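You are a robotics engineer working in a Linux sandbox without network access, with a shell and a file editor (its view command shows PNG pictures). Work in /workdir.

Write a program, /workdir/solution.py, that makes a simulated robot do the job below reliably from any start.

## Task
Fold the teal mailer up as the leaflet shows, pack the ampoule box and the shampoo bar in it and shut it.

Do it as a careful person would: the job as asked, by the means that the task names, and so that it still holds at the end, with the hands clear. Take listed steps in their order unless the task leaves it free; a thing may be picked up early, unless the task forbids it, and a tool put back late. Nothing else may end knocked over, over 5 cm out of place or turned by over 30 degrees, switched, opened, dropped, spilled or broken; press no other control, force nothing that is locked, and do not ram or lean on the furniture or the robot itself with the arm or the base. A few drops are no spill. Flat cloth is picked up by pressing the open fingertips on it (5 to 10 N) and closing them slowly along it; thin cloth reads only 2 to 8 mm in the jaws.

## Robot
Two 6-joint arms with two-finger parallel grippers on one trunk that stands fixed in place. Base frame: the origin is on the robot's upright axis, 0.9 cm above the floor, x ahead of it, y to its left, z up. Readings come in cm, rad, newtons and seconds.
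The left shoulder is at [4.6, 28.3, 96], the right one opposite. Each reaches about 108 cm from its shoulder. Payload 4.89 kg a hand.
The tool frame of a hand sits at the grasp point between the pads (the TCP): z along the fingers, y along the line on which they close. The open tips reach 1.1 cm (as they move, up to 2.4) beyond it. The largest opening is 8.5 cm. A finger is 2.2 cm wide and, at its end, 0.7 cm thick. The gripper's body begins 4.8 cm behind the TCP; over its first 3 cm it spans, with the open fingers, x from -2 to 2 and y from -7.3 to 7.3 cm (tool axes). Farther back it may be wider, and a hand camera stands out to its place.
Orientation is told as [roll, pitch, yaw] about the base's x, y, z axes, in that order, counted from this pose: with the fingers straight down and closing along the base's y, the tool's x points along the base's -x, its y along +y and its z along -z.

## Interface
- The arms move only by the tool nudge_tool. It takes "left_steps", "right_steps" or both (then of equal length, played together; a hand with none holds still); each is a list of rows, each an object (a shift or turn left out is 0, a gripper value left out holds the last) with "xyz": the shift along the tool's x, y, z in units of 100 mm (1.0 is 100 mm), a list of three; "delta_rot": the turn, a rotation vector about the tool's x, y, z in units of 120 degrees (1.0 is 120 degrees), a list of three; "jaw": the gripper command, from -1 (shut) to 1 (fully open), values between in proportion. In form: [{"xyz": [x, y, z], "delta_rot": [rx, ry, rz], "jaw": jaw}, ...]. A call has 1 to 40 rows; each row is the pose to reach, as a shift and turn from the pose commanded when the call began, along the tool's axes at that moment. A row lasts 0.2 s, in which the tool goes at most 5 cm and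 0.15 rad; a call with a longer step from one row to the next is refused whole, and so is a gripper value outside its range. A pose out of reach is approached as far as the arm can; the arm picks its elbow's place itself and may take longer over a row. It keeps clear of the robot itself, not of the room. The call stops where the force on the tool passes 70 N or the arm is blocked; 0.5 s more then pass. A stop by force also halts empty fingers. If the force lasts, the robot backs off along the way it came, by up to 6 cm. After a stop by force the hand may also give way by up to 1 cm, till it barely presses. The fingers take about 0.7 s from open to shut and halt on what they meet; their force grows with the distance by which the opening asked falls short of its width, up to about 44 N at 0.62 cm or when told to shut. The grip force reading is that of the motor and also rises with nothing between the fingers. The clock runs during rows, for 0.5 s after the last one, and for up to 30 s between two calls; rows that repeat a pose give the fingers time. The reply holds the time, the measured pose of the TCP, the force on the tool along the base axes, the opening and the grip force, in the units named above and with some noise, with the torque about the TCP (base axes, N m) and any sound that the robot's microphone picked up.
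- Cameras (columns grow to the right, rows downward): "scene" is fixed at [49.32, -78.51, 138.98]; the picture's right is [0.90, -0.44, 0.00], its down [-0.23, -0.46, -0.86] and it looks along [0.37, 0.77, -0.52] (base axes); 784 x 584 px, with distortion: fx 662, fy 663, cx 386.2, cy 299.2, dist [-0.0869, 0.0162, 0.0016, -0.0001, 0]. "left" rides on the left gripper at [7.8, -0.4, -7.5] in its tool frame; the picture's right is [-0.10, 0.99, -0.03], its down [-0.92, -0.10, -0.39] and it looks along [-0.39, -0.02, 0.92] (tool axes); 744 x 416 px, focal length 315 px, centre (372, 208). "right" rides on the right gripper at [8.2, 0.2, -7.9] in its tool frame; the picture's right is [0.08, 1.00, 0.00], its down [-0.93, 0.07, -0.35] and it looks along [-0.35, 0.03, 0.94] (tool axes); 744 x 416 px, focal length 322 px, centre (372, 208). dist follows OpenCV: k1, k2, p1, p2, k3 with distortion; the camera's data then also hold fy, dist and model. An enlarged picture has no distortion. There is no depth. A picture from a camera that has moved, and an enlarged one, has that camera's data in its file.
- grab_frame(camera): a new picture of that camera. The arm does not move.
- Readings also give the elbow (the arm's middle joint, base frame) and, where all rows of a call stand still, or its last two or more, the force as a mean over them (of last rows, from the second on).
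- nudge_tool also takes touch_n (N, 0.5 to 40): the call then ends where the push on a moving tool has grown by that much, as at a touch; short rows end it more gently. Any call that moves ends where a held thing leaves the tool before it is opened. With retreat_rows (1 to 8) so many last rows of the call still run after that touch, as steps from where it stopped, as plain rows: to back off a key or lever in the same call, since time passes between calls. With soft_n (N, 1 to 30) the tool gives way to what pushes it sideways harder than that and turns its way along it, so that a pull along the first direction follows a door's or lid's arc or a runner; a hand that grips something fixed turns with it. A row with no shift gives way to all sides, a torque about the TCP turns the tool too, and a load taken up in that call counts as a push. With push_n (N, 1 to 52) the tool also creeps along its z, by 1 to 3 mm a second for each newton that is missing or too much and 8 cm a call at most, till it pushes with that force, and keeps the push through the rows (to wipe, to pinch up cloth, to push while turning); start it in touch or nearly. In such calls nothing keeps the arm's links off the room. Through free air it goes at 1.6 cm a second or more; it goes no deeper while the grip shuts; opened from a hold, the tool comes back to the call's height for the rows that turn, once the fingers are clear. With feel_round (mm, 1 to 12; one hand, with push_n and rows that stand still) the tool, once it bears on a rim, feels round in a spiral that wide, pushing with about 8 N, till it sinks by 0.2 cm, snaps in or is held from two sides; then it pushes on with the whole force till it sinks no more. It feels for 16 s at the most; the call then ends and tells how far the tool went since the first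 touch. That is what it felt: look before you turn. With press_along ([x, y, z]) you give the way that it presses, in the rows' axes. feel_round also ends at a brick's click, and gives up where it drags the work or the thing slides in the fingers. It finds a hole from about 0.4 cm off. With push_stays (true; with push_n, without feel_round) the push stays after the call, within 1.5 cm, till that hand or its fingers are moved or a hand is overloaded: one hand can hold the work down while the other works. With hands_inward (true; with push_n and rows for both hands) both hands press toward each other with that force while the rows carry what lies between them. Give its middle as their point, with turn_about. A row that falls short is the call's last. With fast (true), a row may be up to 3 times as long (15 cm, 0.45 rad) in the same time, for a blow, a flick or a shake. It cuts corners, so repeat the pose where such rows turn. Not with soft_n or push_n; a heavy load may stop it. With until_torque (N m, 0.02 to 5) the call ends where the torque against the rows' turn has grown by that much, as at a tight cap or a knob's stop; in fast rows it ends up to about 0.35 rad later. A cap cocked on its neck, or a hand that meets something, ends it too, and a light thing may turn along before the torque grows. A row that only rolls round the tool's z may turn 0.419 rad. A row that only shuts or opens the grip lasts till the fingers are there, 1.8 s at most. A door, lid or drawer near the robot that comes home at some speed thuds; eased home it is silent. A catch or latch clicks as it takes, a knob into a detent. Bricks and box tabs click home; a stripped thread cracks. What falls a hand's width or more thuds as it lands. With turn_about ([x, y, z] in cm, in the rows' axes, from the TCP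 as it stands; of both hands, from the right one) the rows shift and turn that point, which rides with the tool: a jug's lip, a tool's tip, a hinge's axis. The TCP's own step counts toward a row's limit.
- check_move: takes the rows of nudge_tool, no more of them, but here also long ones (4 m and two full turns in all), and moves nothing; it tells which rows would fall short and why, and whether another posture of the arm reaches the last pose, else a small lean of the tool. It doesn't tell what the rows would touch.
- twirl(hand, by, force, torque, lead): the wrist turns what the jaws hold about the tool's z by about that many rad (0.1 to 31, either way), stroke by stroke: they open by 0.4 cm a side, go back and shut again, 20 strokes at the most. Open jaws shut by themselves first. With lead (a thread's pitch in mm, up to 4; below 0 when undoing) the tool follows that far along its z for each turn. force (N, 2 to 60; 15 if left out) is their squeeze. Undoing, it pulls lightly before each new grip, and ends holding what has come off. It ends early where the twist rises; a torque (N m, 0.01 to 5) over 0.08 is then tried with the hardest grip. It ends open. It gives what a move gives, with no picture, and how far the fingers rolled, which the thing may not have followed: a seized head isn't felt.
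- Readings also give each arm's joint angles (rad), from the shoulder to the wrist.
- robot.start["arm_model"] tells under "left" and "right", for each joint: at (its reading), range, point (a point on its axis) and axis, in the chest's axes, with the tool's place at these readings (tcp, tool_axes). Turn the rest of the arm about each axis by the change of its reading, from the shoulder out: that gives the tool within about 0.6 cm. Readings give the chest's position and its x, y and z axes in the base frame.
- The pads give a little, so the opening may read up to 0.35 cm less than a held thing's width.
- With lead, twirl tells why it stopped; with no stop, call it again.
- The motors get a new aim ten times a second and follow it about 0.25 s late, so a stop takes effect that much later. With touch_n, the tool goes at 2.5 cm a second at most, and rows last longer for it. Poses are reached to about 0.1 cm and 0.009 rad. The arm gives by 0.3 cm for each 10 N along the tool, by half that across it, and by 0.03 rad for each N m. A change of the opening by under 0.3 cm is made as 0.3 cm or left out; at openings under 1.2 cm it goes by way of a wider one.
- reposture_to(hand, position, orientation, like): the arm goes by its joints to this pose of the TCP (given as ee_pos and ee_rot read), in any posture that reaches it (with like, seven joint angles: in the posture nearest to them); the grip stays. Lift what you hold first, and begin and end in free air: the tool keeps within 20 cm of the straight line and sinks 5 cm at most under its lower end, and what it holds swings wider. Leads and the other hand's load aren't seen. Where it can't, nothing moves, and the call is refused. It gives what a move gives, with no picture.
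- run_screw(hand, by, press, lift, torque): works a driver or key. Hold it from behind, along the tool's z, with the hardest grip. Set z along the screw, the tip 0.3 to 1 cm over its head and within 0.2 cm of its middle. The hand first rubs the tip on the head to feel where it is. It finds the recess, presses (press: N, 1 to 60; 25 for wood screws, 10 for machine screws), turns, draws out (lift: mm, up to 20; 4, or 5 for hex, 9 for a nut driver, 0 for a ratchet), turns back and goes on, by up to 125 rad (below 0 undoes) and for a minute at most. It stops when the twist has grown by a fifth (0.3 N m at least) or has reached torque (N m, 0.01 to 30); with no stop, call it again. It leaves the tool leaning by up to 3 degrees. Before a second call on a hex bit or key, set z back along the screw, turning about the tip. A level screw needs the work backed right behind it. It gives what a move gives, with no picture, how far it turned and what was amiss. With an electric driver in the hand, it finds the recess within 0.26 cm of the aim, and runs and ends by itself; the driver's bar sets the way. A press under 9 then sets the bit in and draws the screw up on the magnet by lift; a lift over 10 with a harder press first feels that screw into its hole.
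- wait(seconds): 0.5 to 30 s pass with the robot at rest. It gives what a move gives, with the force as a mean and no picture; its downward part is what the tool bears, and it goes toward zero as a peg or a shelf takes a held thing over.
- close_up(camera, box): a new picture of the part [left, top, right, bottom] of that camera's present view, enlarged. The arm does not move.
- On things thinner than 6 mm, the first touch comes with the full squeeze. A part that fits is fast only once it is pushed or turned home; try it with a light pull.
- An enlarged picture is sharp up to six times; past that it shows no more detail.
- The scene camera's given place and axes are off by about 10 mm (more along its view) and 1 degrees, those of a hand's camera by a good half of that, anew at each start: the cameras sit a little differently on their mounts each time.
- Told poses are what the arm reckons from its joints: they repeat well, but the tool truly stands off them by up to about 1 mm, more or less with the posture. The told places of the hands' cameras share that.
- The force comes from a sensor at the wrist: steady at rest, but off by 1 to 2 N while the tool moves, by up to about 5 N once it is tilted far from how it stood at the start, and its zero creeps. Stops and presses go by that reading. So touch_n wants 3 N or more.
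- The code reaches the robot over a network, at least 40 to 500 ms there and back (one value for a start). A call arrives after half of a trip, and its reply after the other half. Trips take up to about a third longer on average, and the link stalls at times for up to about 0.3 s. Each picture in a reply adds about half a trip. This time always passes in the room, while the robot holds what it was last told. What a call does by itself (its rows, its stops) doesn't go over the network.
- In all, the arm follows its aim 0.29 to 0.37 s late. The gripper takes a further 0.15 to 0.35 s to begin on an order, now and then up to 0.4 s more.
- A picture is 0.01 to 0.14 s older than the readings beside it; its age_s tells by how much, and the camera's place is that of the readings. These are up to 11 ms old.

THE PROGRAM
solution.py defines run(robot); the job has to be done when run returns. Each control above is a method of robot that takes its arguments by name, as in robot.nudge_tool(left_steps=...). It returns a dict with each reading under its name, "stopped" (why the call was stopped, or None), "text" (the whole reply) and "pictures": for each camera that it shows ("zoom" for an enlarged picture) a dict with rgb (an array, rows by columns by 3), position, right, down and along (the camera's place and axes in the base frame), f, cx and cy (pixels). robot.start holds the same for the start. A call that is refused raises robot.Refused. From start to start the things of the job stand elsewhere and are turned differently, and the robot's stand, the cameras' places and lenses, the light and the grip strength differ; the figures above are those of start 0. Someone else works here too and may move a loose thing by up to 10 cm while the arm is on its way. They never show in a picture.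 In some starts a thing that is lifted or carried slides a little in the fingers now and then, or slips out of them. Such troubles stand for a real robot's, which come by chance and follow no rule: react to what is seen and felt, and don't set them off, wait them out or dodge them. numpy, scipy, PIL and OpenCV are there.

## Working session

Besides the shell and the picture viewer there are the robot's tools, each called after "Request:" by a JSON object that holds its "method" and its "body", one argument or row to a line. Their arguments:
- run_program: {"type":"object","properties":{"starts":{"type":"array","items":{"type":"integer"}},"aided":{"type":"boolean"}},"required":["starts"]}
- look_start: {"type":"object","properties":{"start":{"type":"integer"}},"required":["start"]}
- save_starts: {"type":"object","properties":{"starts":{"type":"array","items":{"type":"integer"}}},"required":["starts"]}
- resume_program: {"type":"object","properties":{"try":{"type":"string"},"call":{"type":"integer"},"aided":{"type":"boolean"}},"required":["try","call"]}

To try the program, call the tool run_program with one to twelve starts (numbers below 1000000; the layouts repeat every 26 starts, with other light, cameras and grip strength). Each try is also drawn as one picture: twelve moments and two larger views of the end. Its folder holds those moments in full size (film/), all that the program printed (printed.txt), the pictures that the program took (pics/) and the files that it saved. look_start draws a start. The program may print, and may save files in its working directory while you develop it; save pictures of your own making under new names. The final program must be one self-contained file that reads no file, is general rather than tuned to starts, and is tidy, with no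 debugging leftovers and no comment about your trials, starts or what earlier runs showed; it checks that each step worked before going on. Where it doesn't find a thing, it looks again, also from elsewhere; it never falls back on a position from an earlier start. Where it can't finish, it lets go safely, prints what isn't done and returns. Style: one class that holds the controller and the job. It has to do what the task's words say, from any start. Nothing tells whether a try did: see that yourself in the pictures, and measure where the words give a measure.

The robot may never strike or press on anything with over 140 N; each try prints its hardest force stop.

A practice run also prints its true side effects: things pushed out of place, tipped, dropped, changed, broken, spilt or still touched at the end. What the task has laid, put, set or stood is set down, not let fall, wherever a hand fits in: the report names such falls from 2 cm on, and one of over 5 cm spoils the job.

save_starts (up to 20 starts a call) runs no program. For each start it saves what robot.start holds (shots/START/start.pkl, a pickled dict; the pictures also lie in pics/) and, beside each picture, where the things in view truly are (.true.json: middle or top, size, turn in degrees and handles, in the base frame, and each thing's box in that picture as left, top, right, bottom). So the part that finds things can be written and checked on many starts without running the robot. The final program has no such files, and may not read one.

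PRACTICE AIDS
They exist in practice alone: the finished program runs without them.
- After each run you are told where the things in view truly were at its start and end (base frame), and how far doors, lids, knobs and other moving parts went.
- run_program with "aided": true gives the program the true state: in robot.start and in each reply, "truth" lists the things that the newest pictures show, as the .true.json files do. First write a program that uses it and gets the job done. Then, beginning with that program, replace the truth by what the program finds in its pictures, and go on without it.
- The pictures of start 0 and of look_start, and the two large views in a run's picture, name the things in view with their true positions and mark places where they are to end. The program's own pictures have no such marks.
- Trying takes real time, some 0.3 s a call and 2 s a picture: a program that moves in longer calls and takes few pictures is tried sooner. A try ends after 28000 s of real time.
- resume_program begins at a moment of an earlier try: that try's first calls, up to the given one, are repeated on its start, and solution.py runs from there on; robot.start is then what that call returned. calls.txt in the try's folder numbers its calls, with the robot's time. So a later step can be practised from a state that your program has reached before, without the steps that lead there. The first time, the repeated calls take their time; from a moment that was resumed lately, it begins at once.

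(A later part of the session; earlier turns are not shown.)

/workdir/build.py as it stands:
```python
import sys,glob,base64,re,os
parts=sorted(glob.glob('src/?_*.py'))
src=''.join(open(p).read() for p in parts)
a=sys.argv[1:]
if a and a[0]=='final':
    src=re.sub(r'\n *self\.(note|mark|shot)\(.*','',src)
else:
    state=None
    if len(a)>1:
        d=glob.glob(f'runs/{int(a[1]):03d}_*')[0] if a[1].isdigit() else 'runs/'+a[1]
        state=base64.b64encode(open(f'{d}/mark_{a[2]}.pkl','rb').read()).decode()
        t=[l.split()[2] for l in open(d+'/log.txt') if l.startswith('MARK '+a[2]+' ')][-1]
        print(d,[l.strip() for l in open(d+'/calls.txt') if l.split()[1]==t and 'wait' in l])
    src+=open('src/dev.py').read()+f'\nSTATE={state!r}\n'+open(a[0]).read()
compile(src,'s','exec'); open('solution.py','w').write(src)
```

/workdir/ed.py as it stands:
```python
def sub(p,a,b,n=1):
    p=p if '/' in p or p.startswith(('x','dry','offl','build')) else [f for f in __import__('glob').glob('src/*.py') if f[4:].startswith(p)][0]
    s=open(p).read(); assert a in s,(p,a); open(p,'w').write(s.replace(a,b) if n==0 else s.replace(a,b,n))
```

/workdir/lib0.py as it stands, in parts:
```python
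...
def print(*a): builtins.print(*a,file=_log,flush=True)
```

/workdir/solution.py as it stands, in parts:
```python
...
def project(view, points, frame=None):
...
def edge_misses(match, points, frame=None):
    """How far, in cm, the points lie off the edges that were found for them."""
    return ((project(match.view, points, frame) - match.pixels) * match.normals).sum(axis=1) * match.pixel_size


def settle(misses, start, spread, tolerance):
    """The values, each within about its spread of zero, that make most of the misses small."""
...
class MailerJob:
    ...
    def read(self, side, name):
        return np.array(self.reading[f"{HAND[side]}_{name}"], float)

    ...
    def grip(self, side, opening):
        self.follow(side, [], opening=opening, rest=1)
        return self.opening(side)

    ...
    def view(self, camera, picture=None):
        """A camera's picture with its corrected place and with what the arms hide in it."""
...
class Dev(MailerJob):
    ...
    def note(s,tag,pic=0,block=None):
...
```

```bash
cd /workdir && cat src/b_vision.py | head -c 29000
```

```text
# ---------------------------------------------------------------- pictures

def tint_of(rgb):
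    """Green and blue against red, which shadows hardly change."""
    return np.log((rgb[..., 1:] + 4) / (rgb[..., :1] + 4))


def teal(tint):
    return np.minimum(tint[..., 0], 0.8 * tint[..., 1]) - 0.45


def green(tint):
    return np.minimum(tint[..., 0] - tint[..., 1] - 0.18, tint[..., 0] - 0.4)


def brown(tint):
    return np.minimum(-1.8 * tint[..., 1] - 0.45, 1 - 5 * tint[..., 0])


GOODS = {"ampoule box": (brown, (11.0, 4.2, 2.0)), "shampoo bar": (green, (8.5, 4.6, 2.2))}


def bare_wood(view):
    """Where a view shows the bench; white paper has much the same tint, but is brighter."""
    alike = (np.abs(cv2.blur(view.tint, (3, 3))) < (0.06, 0.09)).all(axis=-1) & (view.hidden == 0)
    bright = view.rgb.sum(axis=-1)
    usual = np.median(bright[alike]) if alike.any() else 0
    return np.float32(cv2.medianBlur(np.uint8(alike & (bright < 1.3 * usual)), 5))


def told_frame(picture):
    return pose(picture["position"], np.column_stack([picture[key] for key in ("right", "down", "along")]))


def project(view, points, frame=None):
    frame = view.frame if frame is None else frame
    local = (points - frame[:3, 3]) @ frame[:3, :3]
    depth = np.maximum(local[..., 2], 0.5)
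    x, y = local[..., 0] / depth, local[..., 1] / depth
    if view.lens is not None:
        k1, k2, p1, p2, k3 = view.lens
        r2 = np.minimum(x * x + y * y, 1.5)
        gain = 1 + r2 * (k1 + r2 * (k2 + r2 * k3)) + 2 * (p1 * y + p2 * x)
        x, y = x * gain + p2 * r2, y * gain + p1 * r2
    return np.stack([x, y], axis=-1) * view.focal + view.centre


def on_level(view, pixel, level):
    """The point at this height that a pixel shows."""
    flat = (np.asarray(pixel, float) - view.centre) / view.focal
    if view.lens is not None:
        flat = cv2.undistortPoints(flat.reshape(1, 1, 2), np.eye(3), np.array(view.lens, float)).ravel()
    ray = view.frame[:3, :3] @ (*flat, 1)
    return view.frame[:3, 3] + ray * (level - view.frame[2, 3]) / min(ray[2], -0.01)


def sample(image, pixels, outside=0.0):
    pixels = np.clip(pixels, -9, 9999).astype(np.float32)
    values = cv2.remap(image, pixels.reshape(len(pixels), -1, 2), None, cv2.INTER_LINEAR, borderValue=(outside,) * 4)
    return values.reshape(pixels.shape[:-1] + image.shape[2:])


def paint(image, pixels, rim=0):
    """Fill the hull of the pixels, and so many more around it."""
    hull = cv2.convexHull(np.int32(np.round(pixels)))
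    cv2.fillConvexPoly(image, hull, 1)
    cv2.polylines(image, [hull], True, 1, 2 * rim + 1)


def ahead_of(view, polygon):
    """The part of a polygon that lies before the camera."""
    depth = (polygon - view.frame[:3, 3]) @ view.frame[:3, 2] - 1
    if (depth > 0).all():
        return polygon
    kept = []
    for p, q, a, b in zip(polygon, np.roll(polygon, -1, axis=0), depth, np.roll(depth, -1)):
        kept += [p] * int(a > 0) + ([p + (q - p) * a / (a - b)] if a * b < 0 else [])
    return np.array(kept)


def silhouette(view, polygons):
    covered = np.zeros(view.votes.shape, np.uint8)
    for polygon in polygons:
        polygon = ahead_of(view, polygon)
        if len(polygon):
            cv2.fillConvexPoly(covered, np.int32(project(view, polygon) * 8), 1, shift=4)
    return covered


def stray(view, polygons):
    """What share of the teal that hangs together with the polygons lies outside of them."""
    covered = cv2.dilate(silhouette(view, polygons), np.ones((7, 7))) > 0
    patches = cv2.connectedComponents(np.uint8(view.votes > 0))[1]
    attached = np.isin(patches, patches[covered]) & (patches > 0)
    return (attached & ~covered).sum() / (attached.sum() + 300)


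def overlap(views, polygons):
    """The sum of the views' votes that the polygons cover."""
    total = 0.0
    for view in views:
        covered = silhouette(view, polygons)
        scale = np.linalg.norm(polygons[0].mean(axis=0) - view.frame[:3, 3]) / view.focal[0]
        total += scale * cv2.mean(view.votes, covered)[0] * cv2.countNonZero(covered)
    return total


def climb(score, start, steps, rounds=3):
    """A local best of a score, by ever shorter steps in each of its arguments."""
    best, value = np.array(start, float), score(start)
    for moves in (np.diag(steps) / 2 ** i for i in range(rounds)):
        better = True
        while better:
            better = False
            for move in np.vstack([moves, -moves]):
                while (tried := score(best + move)) > value:
                    best, value, better = best + move, tried, True
    return best, value


def blobs(mask, count):
    """The middles of the largest patches of a mask."""
    _, _, stats, middles = cv2.connectedComponentsWithStats(mask.astype(np.uint8))
    return [middles[i] for i in 1 + np.argsort(-stats[1:, 4])[:count] if stats[i, 4] > 40]


def edge_normals(view, points, along, outward):
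    pixels = project(view, points)
    run = project(view, points + 0.05 * along) - pixels
    normals = run[:, ::-1] * (1, -1) / (np.linalg.norm(run, axis=1)[:, None] + 1e-9)
    sense = np.sign(((project(view, points + 0.05 * outward) - pixels) * normals).sum(axis=1))
    return pixels, normals * sense[:, None]


def find_edges(view, pixels, normals, colour, reach, sheen=0.0):
    """Search `reach` pixels along the normals for where a colour ends: the pixels, and which were found.

    A `sheen` may make the colour paler by so much.
    """
    span = int(reach.max()) + 5
    offsets = np.arange(-span, span + 1)
    line = pixels[:, None] + offsets[:, None] * normals[:, None]
    rgb, hidden = sample(view.rgb, line), sample(view.hidden, line, 1.0) > 0
    level = np.clip(colour(tint_of(rgb) - view.wood), -0.3 - sheen, 0.3)
    inside, outside = (level[:, :-6] + level[:, 1:-5]) / 2, np.minimum(level[:, 4:-2], level[:, 5:-1])
    usable = (inside > -sheen) & (outside < 0) & ~hidden[:, :-6] & ~hidden[:, 6:]
    strength = usable * (inside - outside) * (1 - (offsets[3:-3] / (reach[:, None] + 2)) ** 2)
    rows, at = np.arange(len(pixels)), strength.argmax(axis=1)
    near = rgb[rows[:, None], at[:, None] + np.arange(7)]
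    contrast = near[:, 0] - near[:, 5]
    share = np.einsum("nkc,nc->nk", near[:, :6] - near[:, 5:6], contrast) / ((contrast ** 2).sum(axis=1) + 1)[:, None]
    offset = offsets[at] - 0.5 + share.clip(0, 1).sum(axis=1)
    return pixels + offset[:, None] * normals, strength[rows, at] > 0.1


def rim_samples(panels, counts):
    """Points along the rims of all panels, flat: their panel's number, place, way along and way out."""
    rows = []
    for number, (*_, outline) in enumerate(panels.values()):
        for p, q, count in zip(outline, np.roll(outline, 1, axis=0), counts[number]):
            along = unit(q - p)
            outward = np.array([along[1], -along[0], 0])
            outward *= np.sign(outward @ (p - outline.mean(axis=0)))
            rows += [(number, p + (i + 0.5) / count * (q - p), along, outward) for i in range(count)]
    return [np.array(column) for column in zip(*rows)]


def rim_counts(panels):
    return [np.int32(np.linalg.norm(outline - np.roll(outline, 1, axis=0), axis=1) / 0.6) for *_, outline in panels.values()]


def first_face(panels, poses, eye, targets):
    """For the ray to each target the number of the panel that it meets first; -1 for none or a cut edge."""
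    nearest, met = np.full(len(targets), np.inf), np.full(len(targets), -1)
    for number, (name, (_, _, _, outline)) in enumerate(panels.items()):
        _, middles, _, normals = rim_samples({name: panels[name]}, [[1] * len(outline)])
        creases = [(crease, way) for other, (parent, crease, way, _) in panels.items() if parent and name in (other, parent)]
        covered = [any(abs((middle - crease) @ way) < 0.01 for crease, way in creases) for middle in middles] + [True] * 2
        middles, normals = np.vstack([middles, CARD / 2 * Z, -CARD / 2 * Z]), np.vstack([normals, Z, -Z])
        origin = apply(np.linalg.inv(poses[name]), eye)
        rate = (targets - eye) @ poses[name][:3, :3] @ normals.T + 1e-12
        time = ((middles - origin) * normals).sum(axis=1) / rate
        entries = np.where(rate < 0, time, 0)
        entry = entries.max(axis=1)
        hit = (entry < np.where(rate > 0, time, np.inf).min(axis=1)) & (entry < nearest)
        nearest[hit], met[hit] = entry[hit], np.where(np.array(covered)[entries.argmax(axis=1)], number, -1)[hit]
    return met


def placed(poses, numbers, points, shift=1.0):
    """Flat points, or with no shift directions, each taken along by its own panel."""
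    maps = np.array(list(poses.values()))[numbers]
    return np.einsum("nij,nj->ni", maps[:, :3, :3], points) + shift * maps[:, :3, 3]


def match_card(view, panels, poses, rims, reach):
    """Find the edges of teal that the card should show, up to `reach` cm from where they are expected."""
    eye = view.frame[:3, 3]
    numbers, flat, along, outward = rims
    middle, up = placed(poses, numbers, flat), placed(poses, numbers, 0 * flat + Z, 0)
    facing = ((eye - middle) * up).sum(axis=1) / np.linalg.norm(eye - middle, axis=1)
    faces = np.sign(facing)[:, None] * CARD / 2
    points = middle + faces * up
    pixels, normals = edge_normals(view, points, placed(poses, numbers, along, 0), placed(poses, numbers, outward, 0))
    pixel_size = (points - eye) @ view.frame[:3, 2] / view.focal[0]
    across = normals @ view.frame[:3, :2].T * pixel_size[:, None]
    inner, outer = first_face(panels, poses, eye, np.vstack([points - 2 * across, points + 2 * across])).reshape(2, -1)
    shown = np.flatnonzero((inner == numbers) & (outer < 0) & (np.abs(facing) > 0.1) & (pixel_size > 0.01)
                           & (sample(view.hidden, pixels, 1.0) == 0))
    if not len(shown):
        return None
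    found, good = find_edges(view, pixels[shown], normals[shown], teal, np.minimum(reach / pixel_size[shown], 40))
    kept = shown[good]
    return SimpleNamespace(view=view, index=kept, faces=faces[kept] * Z, pixels=found[good], normals=normals[kept],
                           pixel_size=pixel_size[kept], expected=numbers[shown])


def edge_misses(match, points, frame=None):
    """How far, in cm, the points lie off the edges that were found for them."""
    return ((project(match.view, points, frame) - match.pixels) * match.normals).sum(axis=1) * match.pixel_size


def settle(misses, start, spread, tolerance):
    """The values, each within about its spread of zero, that make most of the misses small."""
    values = np.array(start, float)
    now = misses(values)
    slopes = np.column_stack([(misses(values + step) - now) / 1e-3 for step in 1e-3 * np.eye(len(values))])
    change = 0 * values
    for limit in tolerance * np.array([4, 2, 1, 1, 1]):
        weights = 1 / (1 + ((now + slopes @ change) / limit) ** 2) ** 2 / 0.2 ** 2
        stiffness = slopes.T * weights @ slopes + np.diag(1 / spread ** 2)
        change = -np.linalg.solve(stiffness, slopes.T @ (weights * now) + values / spread ** 2)
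    return values + change, np.sqrt(np.diag(np.linalg.inv(stiffness)))


def small_pose(values):
    return pose(values[:3], Rotation.from_rotvec(np.radians(values[3:])).as_matrix())


def level_pose(x, y, z, heading):
    return pose((x, y, z), turn(Z, heading))


def block_faces(place, size):
    square = np.array([(1, 1, 1), (1, -1, 1), (-1, -1, 1), (-1, 1, 1)]) / 2
    return [apply(place, np.roll(square * (1, 1, way), axis, axis=1) * size) for axis in range(3) for way in (1, -1)]


def block_gap(place, size, points):
    beyond = np.abs(apply(np.linalg.inv(place), points)) - size / 2
    return np.linalg.norm(beyond.clip(0), axis=1) + beyond.max(axis=1).clip(None, 0)


def match_block(view, colour, place, size, reach):
    """Find the edges that a block's outline should show, up to `reach` cm from where they are expected."""
    eye, rows = apply(np.linalg.inv(place), view.frame[:3, 3]) / size, []
    for number, (seen, unseen) in enumerate(itertools.permutations((X, Y, Z, -X, -Y, -Z), 2)):
        along = np.cross(seen, unseen)
        if along.any() and eye @ seen > 0.5 > eye @ unseen:
            rows += [(number, (seen + unseen) / 2 + share * along, along, unseen)
                     for share in np.linspace(-0.35, 0.35, 3 + int(abs(along @ size)))]
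    numbers, shares, along, outward = map(np.array, zip(*rows))
    points = apply(place, shares * size)
    pixels, normals = edge_normals(view, points, along @ place[:3, :3].T, outward @ place[:3, :3].T)
    pixel_size = ((points - view.frame[:3, 3]) @ view.frame[:3, 2]).clip(1) / view.focal[0]
    found, good = find_edges(view, pixels, normals, colour, np.minimum(reach / pixel_size, 40), SHEEN)
    return SimpleNamespace(view=view, shares=shares[good], pixels=found[good], normals=normals[good], pixel_size=pixel_size[good],
                           expected=max((sample(view.hidden, pixels, 1.0) == 0).sum(), 0.6 * len(points)))


def fit_block(views, block, spread, reaches=(1.5, 1, 0.5, 0.3, 0.3)):
    """A block's place and size, each within its spread, by its outline in the views; `share` tells how well it fits."""
    def state(values):
        return pose(values[:3]) @ block.place @ small_pose(np.r_[0, 0, 0, values[3:6]]), block.size + values[6:]

    def misses(values):
        place, size = state(values)
        return np.concatenate([edge_misses(m, apply(place, m.shares * size)) for m in matches])

    values = np.zeros(9)
    for reach in reaches:
        matches = [match_block(view, block.colour, *state(values), reach) for view in views]
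        values, _ = settle(misses, values, np.maximum(spread, 0.001), reach / 2.5)
    place, size = state(values)
    share = (np.abs(misses(values)) < 0.13).sum() / sum(m.expected for m in matches)
    return SimpleNamespace(colour=block.colour, place=place, size=size, share=share)


def find_block(view, colour, size, spot):
    """The block that best fits a patch of its colour, lying flat or on its side."""
    view.votes = np.float32(np.where(colour(view.tint) > 0, 1, -0.05) * (1 - view.hidden))[::2, ::2].copy()
    fits = []
    for size in np.take(size, [(0, 1, 2), (0, 2, 1)]):
        def place(values):
            return level_pose(*values[:2], spot[2] + size[2] / 2 - 1.2, values[2])

        best, _ = max((climb(lambda values: overlap([view], block_faces(place(values), size)), (*spot[:2], heading), (2, 2, 16))
                       for heading in (0, 45, 90, 135)), key=lambda pair: pair[1])
        block = SimpleNamespace(colour=colour, place=place(best), size=size)
        fits.append(fit_block([view], block, np.r_[2, 2, 0.5, 2, 2, 15, 0.025 * size + 0.03]))
    return fits[int(fits[1].share > fits[0].share + 0.1)]


def dividing_line(cells, votes):
    """A frame on the line that has the best votes just beyond it, and the worst ones just before it."""
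    def best_at(heading):
        bins = np.int32(2 * cells @ turn(Z, heading) @ X + 200)
        step = np.convolve(np.bincount(bins, votes), np.repeat([1, -1], 16), "same")
        return step.max(), heading, (step.argmax() - 200) / 2

    _, heading, depth = max(map(best_at, np.arange(-45, 45, 0.5)))
    return level_pose(depth / cosd(heading), 0, cells[0, 2], heading)


def hull_points(heights):
    """Points on the outside of a height map. Views from aside make a wide, flat thing into a mound: those are levelled."""
    def within(mask, core, rim):
        return cv2.dilate(cv2.erode(np.uint8(mask), np.ones((core, core))), np.ones((rim, rim))) > 0

    taken = ~within(~within(heights > 0, 3, 3), 5, 5)
    heights = taken * np.where(within(taken, 7, 17) & ~within(heights > 20, 7, 13), LOW_THINGS, heights)
    levels = np.arange(heights.max() + 1)
    lowest = cv2.erode(heights, np.ones((3, 3)))
    return np.argwhere((lowest[..., None] <= levels) & (levels <= heights[..., None]) & taken[..., None])
```

```bash
cd /workdir && python3 - <<'EOF'
from ed import sub
sub('b_','''def project(view, points, frame=None):
    frame = view.frame if frame is None else frame
    local = (points - frame[:3, 3]) @ frame[:3, :3]
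''','''def project(view, points):
    local = (points - view.frame[:3, 3]) @ view.frame[:3, :3]
''')
sub('b_','def edge_misses(match, points, frame=None):','def edge_misses(match, points):')
sub('b_','project(match.view, points, frame)','project(match.view, points)')
sub('b_','    return values + change, np.sqrt(np.diag(np.linalg.inv(stiffness)))','    return values + change')
sub('b_','values, _ = settle(','values = settle(')
sub('b_','for number, (seen, unseen) in enumerate(itertools.permutations((X, Y, Z, -X, -Y, -Z), 2)):','for seen, unseen in itertools.permutations((X, Y, Z, -X, -Y, -Z), 2):')
sub('b_','rows += [(number, (seen + unseen)','rows += [((seen + unseen)')
sub('b_','    numbers, shares, along, outward = map','    shares, along, outward = map')
sub('d_','values, doubt = settle(','values = settle(')
sub('d_','''        self.doubt = dict(zip(["x", "y", "z", "heading", *folds], doubt))
        self.matches = matches
''','')
sub('h_','''        for rating, grip in sorted(rated, key=lambda pair: pair[0]):
            self.note("grip %.0f %s" % (rating, list(vars(grip).values()))) if grip.side not in best else 0
''','''        for _, grip in sorted(rated, key=lambda pair: pair[0]):
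            self.note("grip %.0f %s" % (_, list(vars(grip).values()))) if grip.side not in best else 0
''')
EOF
grep -n "project(.*,.*,.*)" src/?_*.py | cut -c1-170 | head -20
python3 build.py final; python3 -m pyflakes solution.py 2>&1 | head; awk '{ if (length($0)>120) c++; if (length($0)>130) d++; if (length($0)>140) e++ } END {print NR,c,d,e}' solution.py
python3 - <<'EOF'
import ast,re
s=open('/workdir/solution.py').read(); t=ast.parse(s)
for n in ast.walk(t):
    if isinstance(n,ast.FunctionDef):
        if len(re.findall(r'\b'+n.name+r'\b',s))<2: print('unused fn',n.name)
        names=[m for m in ast.walk(n) if isinstance(m,ast.Name)]
        st={m.id for m in names if isinstance(m.ctx,ast.Store)}|{a.arg for a in n.args.args}; ld={m.id for m in names if isinstance(m.ctx,ast.Load)}
        u=st-ld-{'_','self'}
        if u: print(n.name,u)
for n in t.body:
    if isinstance(n,ast.Assign):
        for m in ast.walk(n.targets[0]):
            if isinstance(m,ast.Name) and len(re.findall(r'\b'+m.id+r'\b',s))<2: print('unused',m.id)
EOF
```

```text
src/b_vision.py:87:            cv2.fillConvexPoly(covered, np.int32(project(view, polygon) * 8), 1, shift=4)
src/d_sight.py:26:                paint(view.hidden, project(view, points), 8 if own else 4)
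src/d_sight.py:166:            return sum(sample(image, project(view, points)) for view, image in zip(views, images))
src/d_sight.py:173:                paint(wood, project(view, corners), 5)
src/h_pack.py:8:        middle = np.clip(project(view, point), half, whole - half)
python3.13: No module named pyflakes
1872 61 16 3
unused fn __init__
unused PALM
unused PAD_THICKNESS
```

```bash
cd /workdir && sed -i '/^PALM = /d;/^PAD_THICKNESS = /d' src/a_geom.py && for f in src/?_*.py; do awk -v f=${f:4:1} 'length($0)>120 && $0 !~ /self\.note/ {print f":"NR":"$0}' $f; done
```

```text
a:131:    return tip_pose(apply(raised, (grip.end * (length / 2 - 2.6), 0, height / 2 - 0.6)) + 0.6 * cosd(grip.lean) * axes[:, 2], axes, width)
a:174:        parts += [np.vstack([np.c_[np.full(len(flat), x), flat * (mirror, 1)] for x in (low, high)]) for mirror in (1, -1)]
b:170:    return [np.int32(np.linalg.norm(outline - np.roll(outline, 1, axis=0), axis=1) / 0.6) for *_, outline in panels.values()]
b:178:        creases = [(crease, way) for other, (parent, crease, way, _) in panels.items() if parent and name in (other, parent)]
b:179:        covered = [any(abs((middle - crease) @ way) < 0.01 for crease, way in creases) for middle in middles] + [True] * 2
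b:268:    return SimpleNamespace(view=view, shares=shares[good], pixels=found[good], normals=normals[good], pixel_size=pixel_size[good],
b:298:        best, _ = max((climb(lambda values: overlap([view], block_faces(place(values), size)), (*spot[:2], heading), (2, 2, 16))
b:317:    """Points on the outside of a height map. Views from aside make a wide, flat thing into a mound: those are levelled."""
c:73:            rows = [{"xyz": (shift[:3, 3] / 10).tolist(), "delta_rot": (np.degrees(rotvec(shift[:3, :3])) / 120).tolist(), **jaw}
c:202:        ending = [blend(best[1][-1], goal, share) for share in sweep(0, 1, np.clip(2 * room_last, 1.2, 4.0) / (distance(best[1][-1], goal) + 0.01))]
c:203:        self.move(side, *pause, *best[1], *ending[1:], step=4.5 if best_spare > -0.5 else 2.0, swing=8.4, opening=opening)
c:232:        return np.vstack([apply(poses[name], panel_points(outline, 0.9)) for name, (*_, outline) in self.panels.items()])
d:30:                rim = point + 7 * np.c_[cosd(np.arange(0, 360, 30)), sind(np.arange(0, 360, 30))] @ tool_axes(point - eye, X).T[:2]
d:60:            self.mount.update({name: mount[name] @ small_pose(row) for name, row in zip(cameras, mounts.reshape(-1, 6))})
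d:68:            return np.concatenate([edge_misses(m, placed(poses, numbers[m.index], flat[m.index] + m.faces)) for m in matches])
d:72:            matches = [m for view in views if (m := match_card(view, self.panels, poses, rims(tuple(self.size)), reach))]
d:82:        """Match the mailer's outline with the teal in the views, by its place and its folds, the `bent` ones above all."""
d:95:        start = max((np.r_[shift, share * undone] for shift in (0 * place, place) for share in (0, -0.5, 0.5, 1)), key=score)
d:113:                share, worst = self.refine(views, {name: 25 if name in bent else doubt for name in folds if name not in self.locked})
d:132:        found = [climb(cover, max((np.r_[spot - 6 * turn(Z, heading) @ X, heading] for spot in spots), key=cover), (4, 4, 2, 10), 4)
e:34:            return [(side, holding_pose(width / 2 - 2, 0, self.homeward(side, self.base[:3, 3]) @ self.base[:3, :3], 20, 7.0))
e:37:            return [(side, self.panel("front") @ tip_pose(np.array([3.4 - width / 2 - height, 3.0 * side, 0]), tool_axes(X, side * Y)))
e:56:            return ((self.depth(apply(base, inside)) > spare / 2).all() and (self.depth(apply(base, outside)) < -spare / 2).all()
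e:73:                    if self.reaches(side, [*way @ hold, *way @ backed(hold, 7)]) and all(free(base, card, room) for base in way):
e:86:        self.follow(side, [pose((goal - self.base)[:3, 3]) @ self.aim[side]], step=0.8, push_n=6, press_along=(-hold[2, :3]).tolist())
e:95:        self.move(side, *[pose(0.1 * Z) @ blend(start, goal, share) @ hold for share in np.linspace(0, 1, 9)], goal @ hold,
e:116:        """The pose and the opening for holding the mailer by a side wall's rim, with the tips so far over its inner face."""
e:172:        if not all(self.reaches(side, self.base @ np.array(poses), 0.5) for side, poses in needs.items()) and not self.arrange(needs):
e:174:        self.bear_on(RIGHT, next((hold for hold in holds if self.reaches(RIGHT, [self.base @ hold], 2)), holds[-1]), 6.0)
e:180:            path = [self.flank_pose(HANDLE, edge, {HANDLE: fold}, np.interp(fold, (12, 40), (0.6, 1.2)), np.interp(fold, (60, 130), (30, 10)))
e:210:        hold = tip_pose(np.array([width / 2 + 2.3, length / 2 - 0.33 + min(height - 5.1, 0.45 * width - 2.9), 0]), tool_axes(-X - Y, Y - X))
e:213:            return [self.panel(HANDLE, {"back": fold, HANDLE: np.interp(fold, (30, 90, 130, 152), (ear, 0, 0, -21))}) @ hold
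e:237:        run, normal = np.array([-end * sind(fold), side * cosd(fold), 0]), np.array([end * cosd(fold), side * sind(fold), 0])
e:241:            lever, axes = 0.45 * width - 1.2, leaning(normal if fold > 90 else side * Y, np.interp(fold, (90, 155), (40, 20)))
e:263:            name, spot, axes = wall, (2.2 - width / 2 - height, side * (length / 2 - 1.6)), tool_axes(0.45 * X - 0.84 * side * Y - Z, -X)
e:265:            name, spot, axes = ("wing", side), (1.1 * width + height, side * (length / 2 + height - 3.6)), leaning(side * Y, 55)
f:9:        """The pose and opening that put one finger tip on the inner wall and one on the outer, so far from their rim."""
f:12:        on_inner = apply(self.panel(("inner", side), folds), (-0.5, side * (length / 2 + height + 0.68 + inside), -CARD / 2))
f:28:        stages = [(0, 59, 1.2, 5), (1, 54, 2.0, 30), (13, 48, 2.4, 35), (35, 48, 2.4, 30), (60, 47, 2.5, 22), (92, 45, 2.6, 15)]
f:57:        for opening, rise, lean in ((3.2, 0, -2), (2.2, 0, 0), (1.3, 0.1, 5), (0, 0.2, 9), (0, 0.3, 12), (0, 0.2, 5), (0, 0, 0)):
f:86:            self.locked.update({(name, side): 90 for name in ("outer", "top", "inner", "front ear", "back ear")}, front=88.5, back=88.5)
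g:67:        """The pose and opening that put one finger tip on the lid and, unless the opening is given, the other on the flap."""
g:77:        """Poses and openings that swing the lid down with one finger while the other steers the flap inside the front wall."""
g:94:            if self.folds["lid"] < 15 and self.folds["wing", wing] < 80 + 3 * attempt and not self.fold_wing(wing, attempt):
g:98:        self.prepare(side, [before, *(goal for goal, _ in stages[1::3])], *self.rim_hold(-side, -0.1), inside=self.footprint())
g:114:        self.folds["lid"] = max(range(91, -40, -3), key=lambda lid: self.cover(views, self.base, {"lid": lid}) + 0.3 * lid)
h:74:        """Whether a block is in the mailer, clear of the lid, its flap and its wings; the first one has to bear the second."""
h:94:                rated.append((lean + 8 * side + roll / 30 - 40 * min(room, 1.0) + 3 * attempt * end * (-1) ** attempt, grip))
h:107:        arc = [level_pose(0.1, 0, ground + size[2] / 2, heading) @ grip_pose(size, grip, 0, pitch) for pitch in sweep(grip.lean, 0, 2)]
h:109:        return [pose(over_rim * Z - 2.5 * X) @ arc[0], pose((over_rim - 3.5) * Z - X) @ arc[0], pose(1.8 * Z) @ arc[0], *arc]
h:144:        """Put the mailer where this hand can lay a block in it, and out of the way of the arm that fetches the block."""
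h:152:        self.clutter = np.vstack([self.clutter, *(panel_points(face, 1.0) for face in block_faces(block.place, block.size))])
h:171:        for x, y, angle in sorted(np.mgrid[-24:11:2, -30:31:2, -40:41:20].reshape(3, -1).T, key=lambda shift: np.linalg.norm(shift * (1, 1, 0.1))):
h:175:                    and block_gap(place, block.size, points).min() > 3 and self.clearance(pose(Z) @ place @ hold, 5.0, points) > 1
h:176:                    and any(self.reaches(-side, [t], 3) and self.clearance(pose(Z) @ t, 7.0, points) > 1.3 for t in others)):
h:187:        hold, points = grip_pose(block.size, grip, grip.lean), np.vstack([block.neighbours, apply(self.base, self.card_points())])
h:188:        goals = [block.place @ turn_about(np.array([0, way * width / 2, -height / 2]), X, -50 * way) @ hold for way in (1, -1)]
h:189:        goals = [goal for goal in goals if self.reaches(side, [goal, backed(goal, 7)], 1) and self.clearance(goal, 3.0, points) > 0.5]
h:192:        goal = max(goals, key=lambda goal: self.clearance(backed(goal, 7), 3.0, self.obstacles(side)) + min(self.depth(goal[:3, 3]), 6))
i:11:                *[(f"turn in the {HAND[side]} {wall} ear", self.turn_ear, wall, side) for side in HAND for wall in walls],
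i:57:        print("Not done: " + "; ".join(what for what, *_ in steps) if steps else "The mailer is folded, packed and shut.")
```

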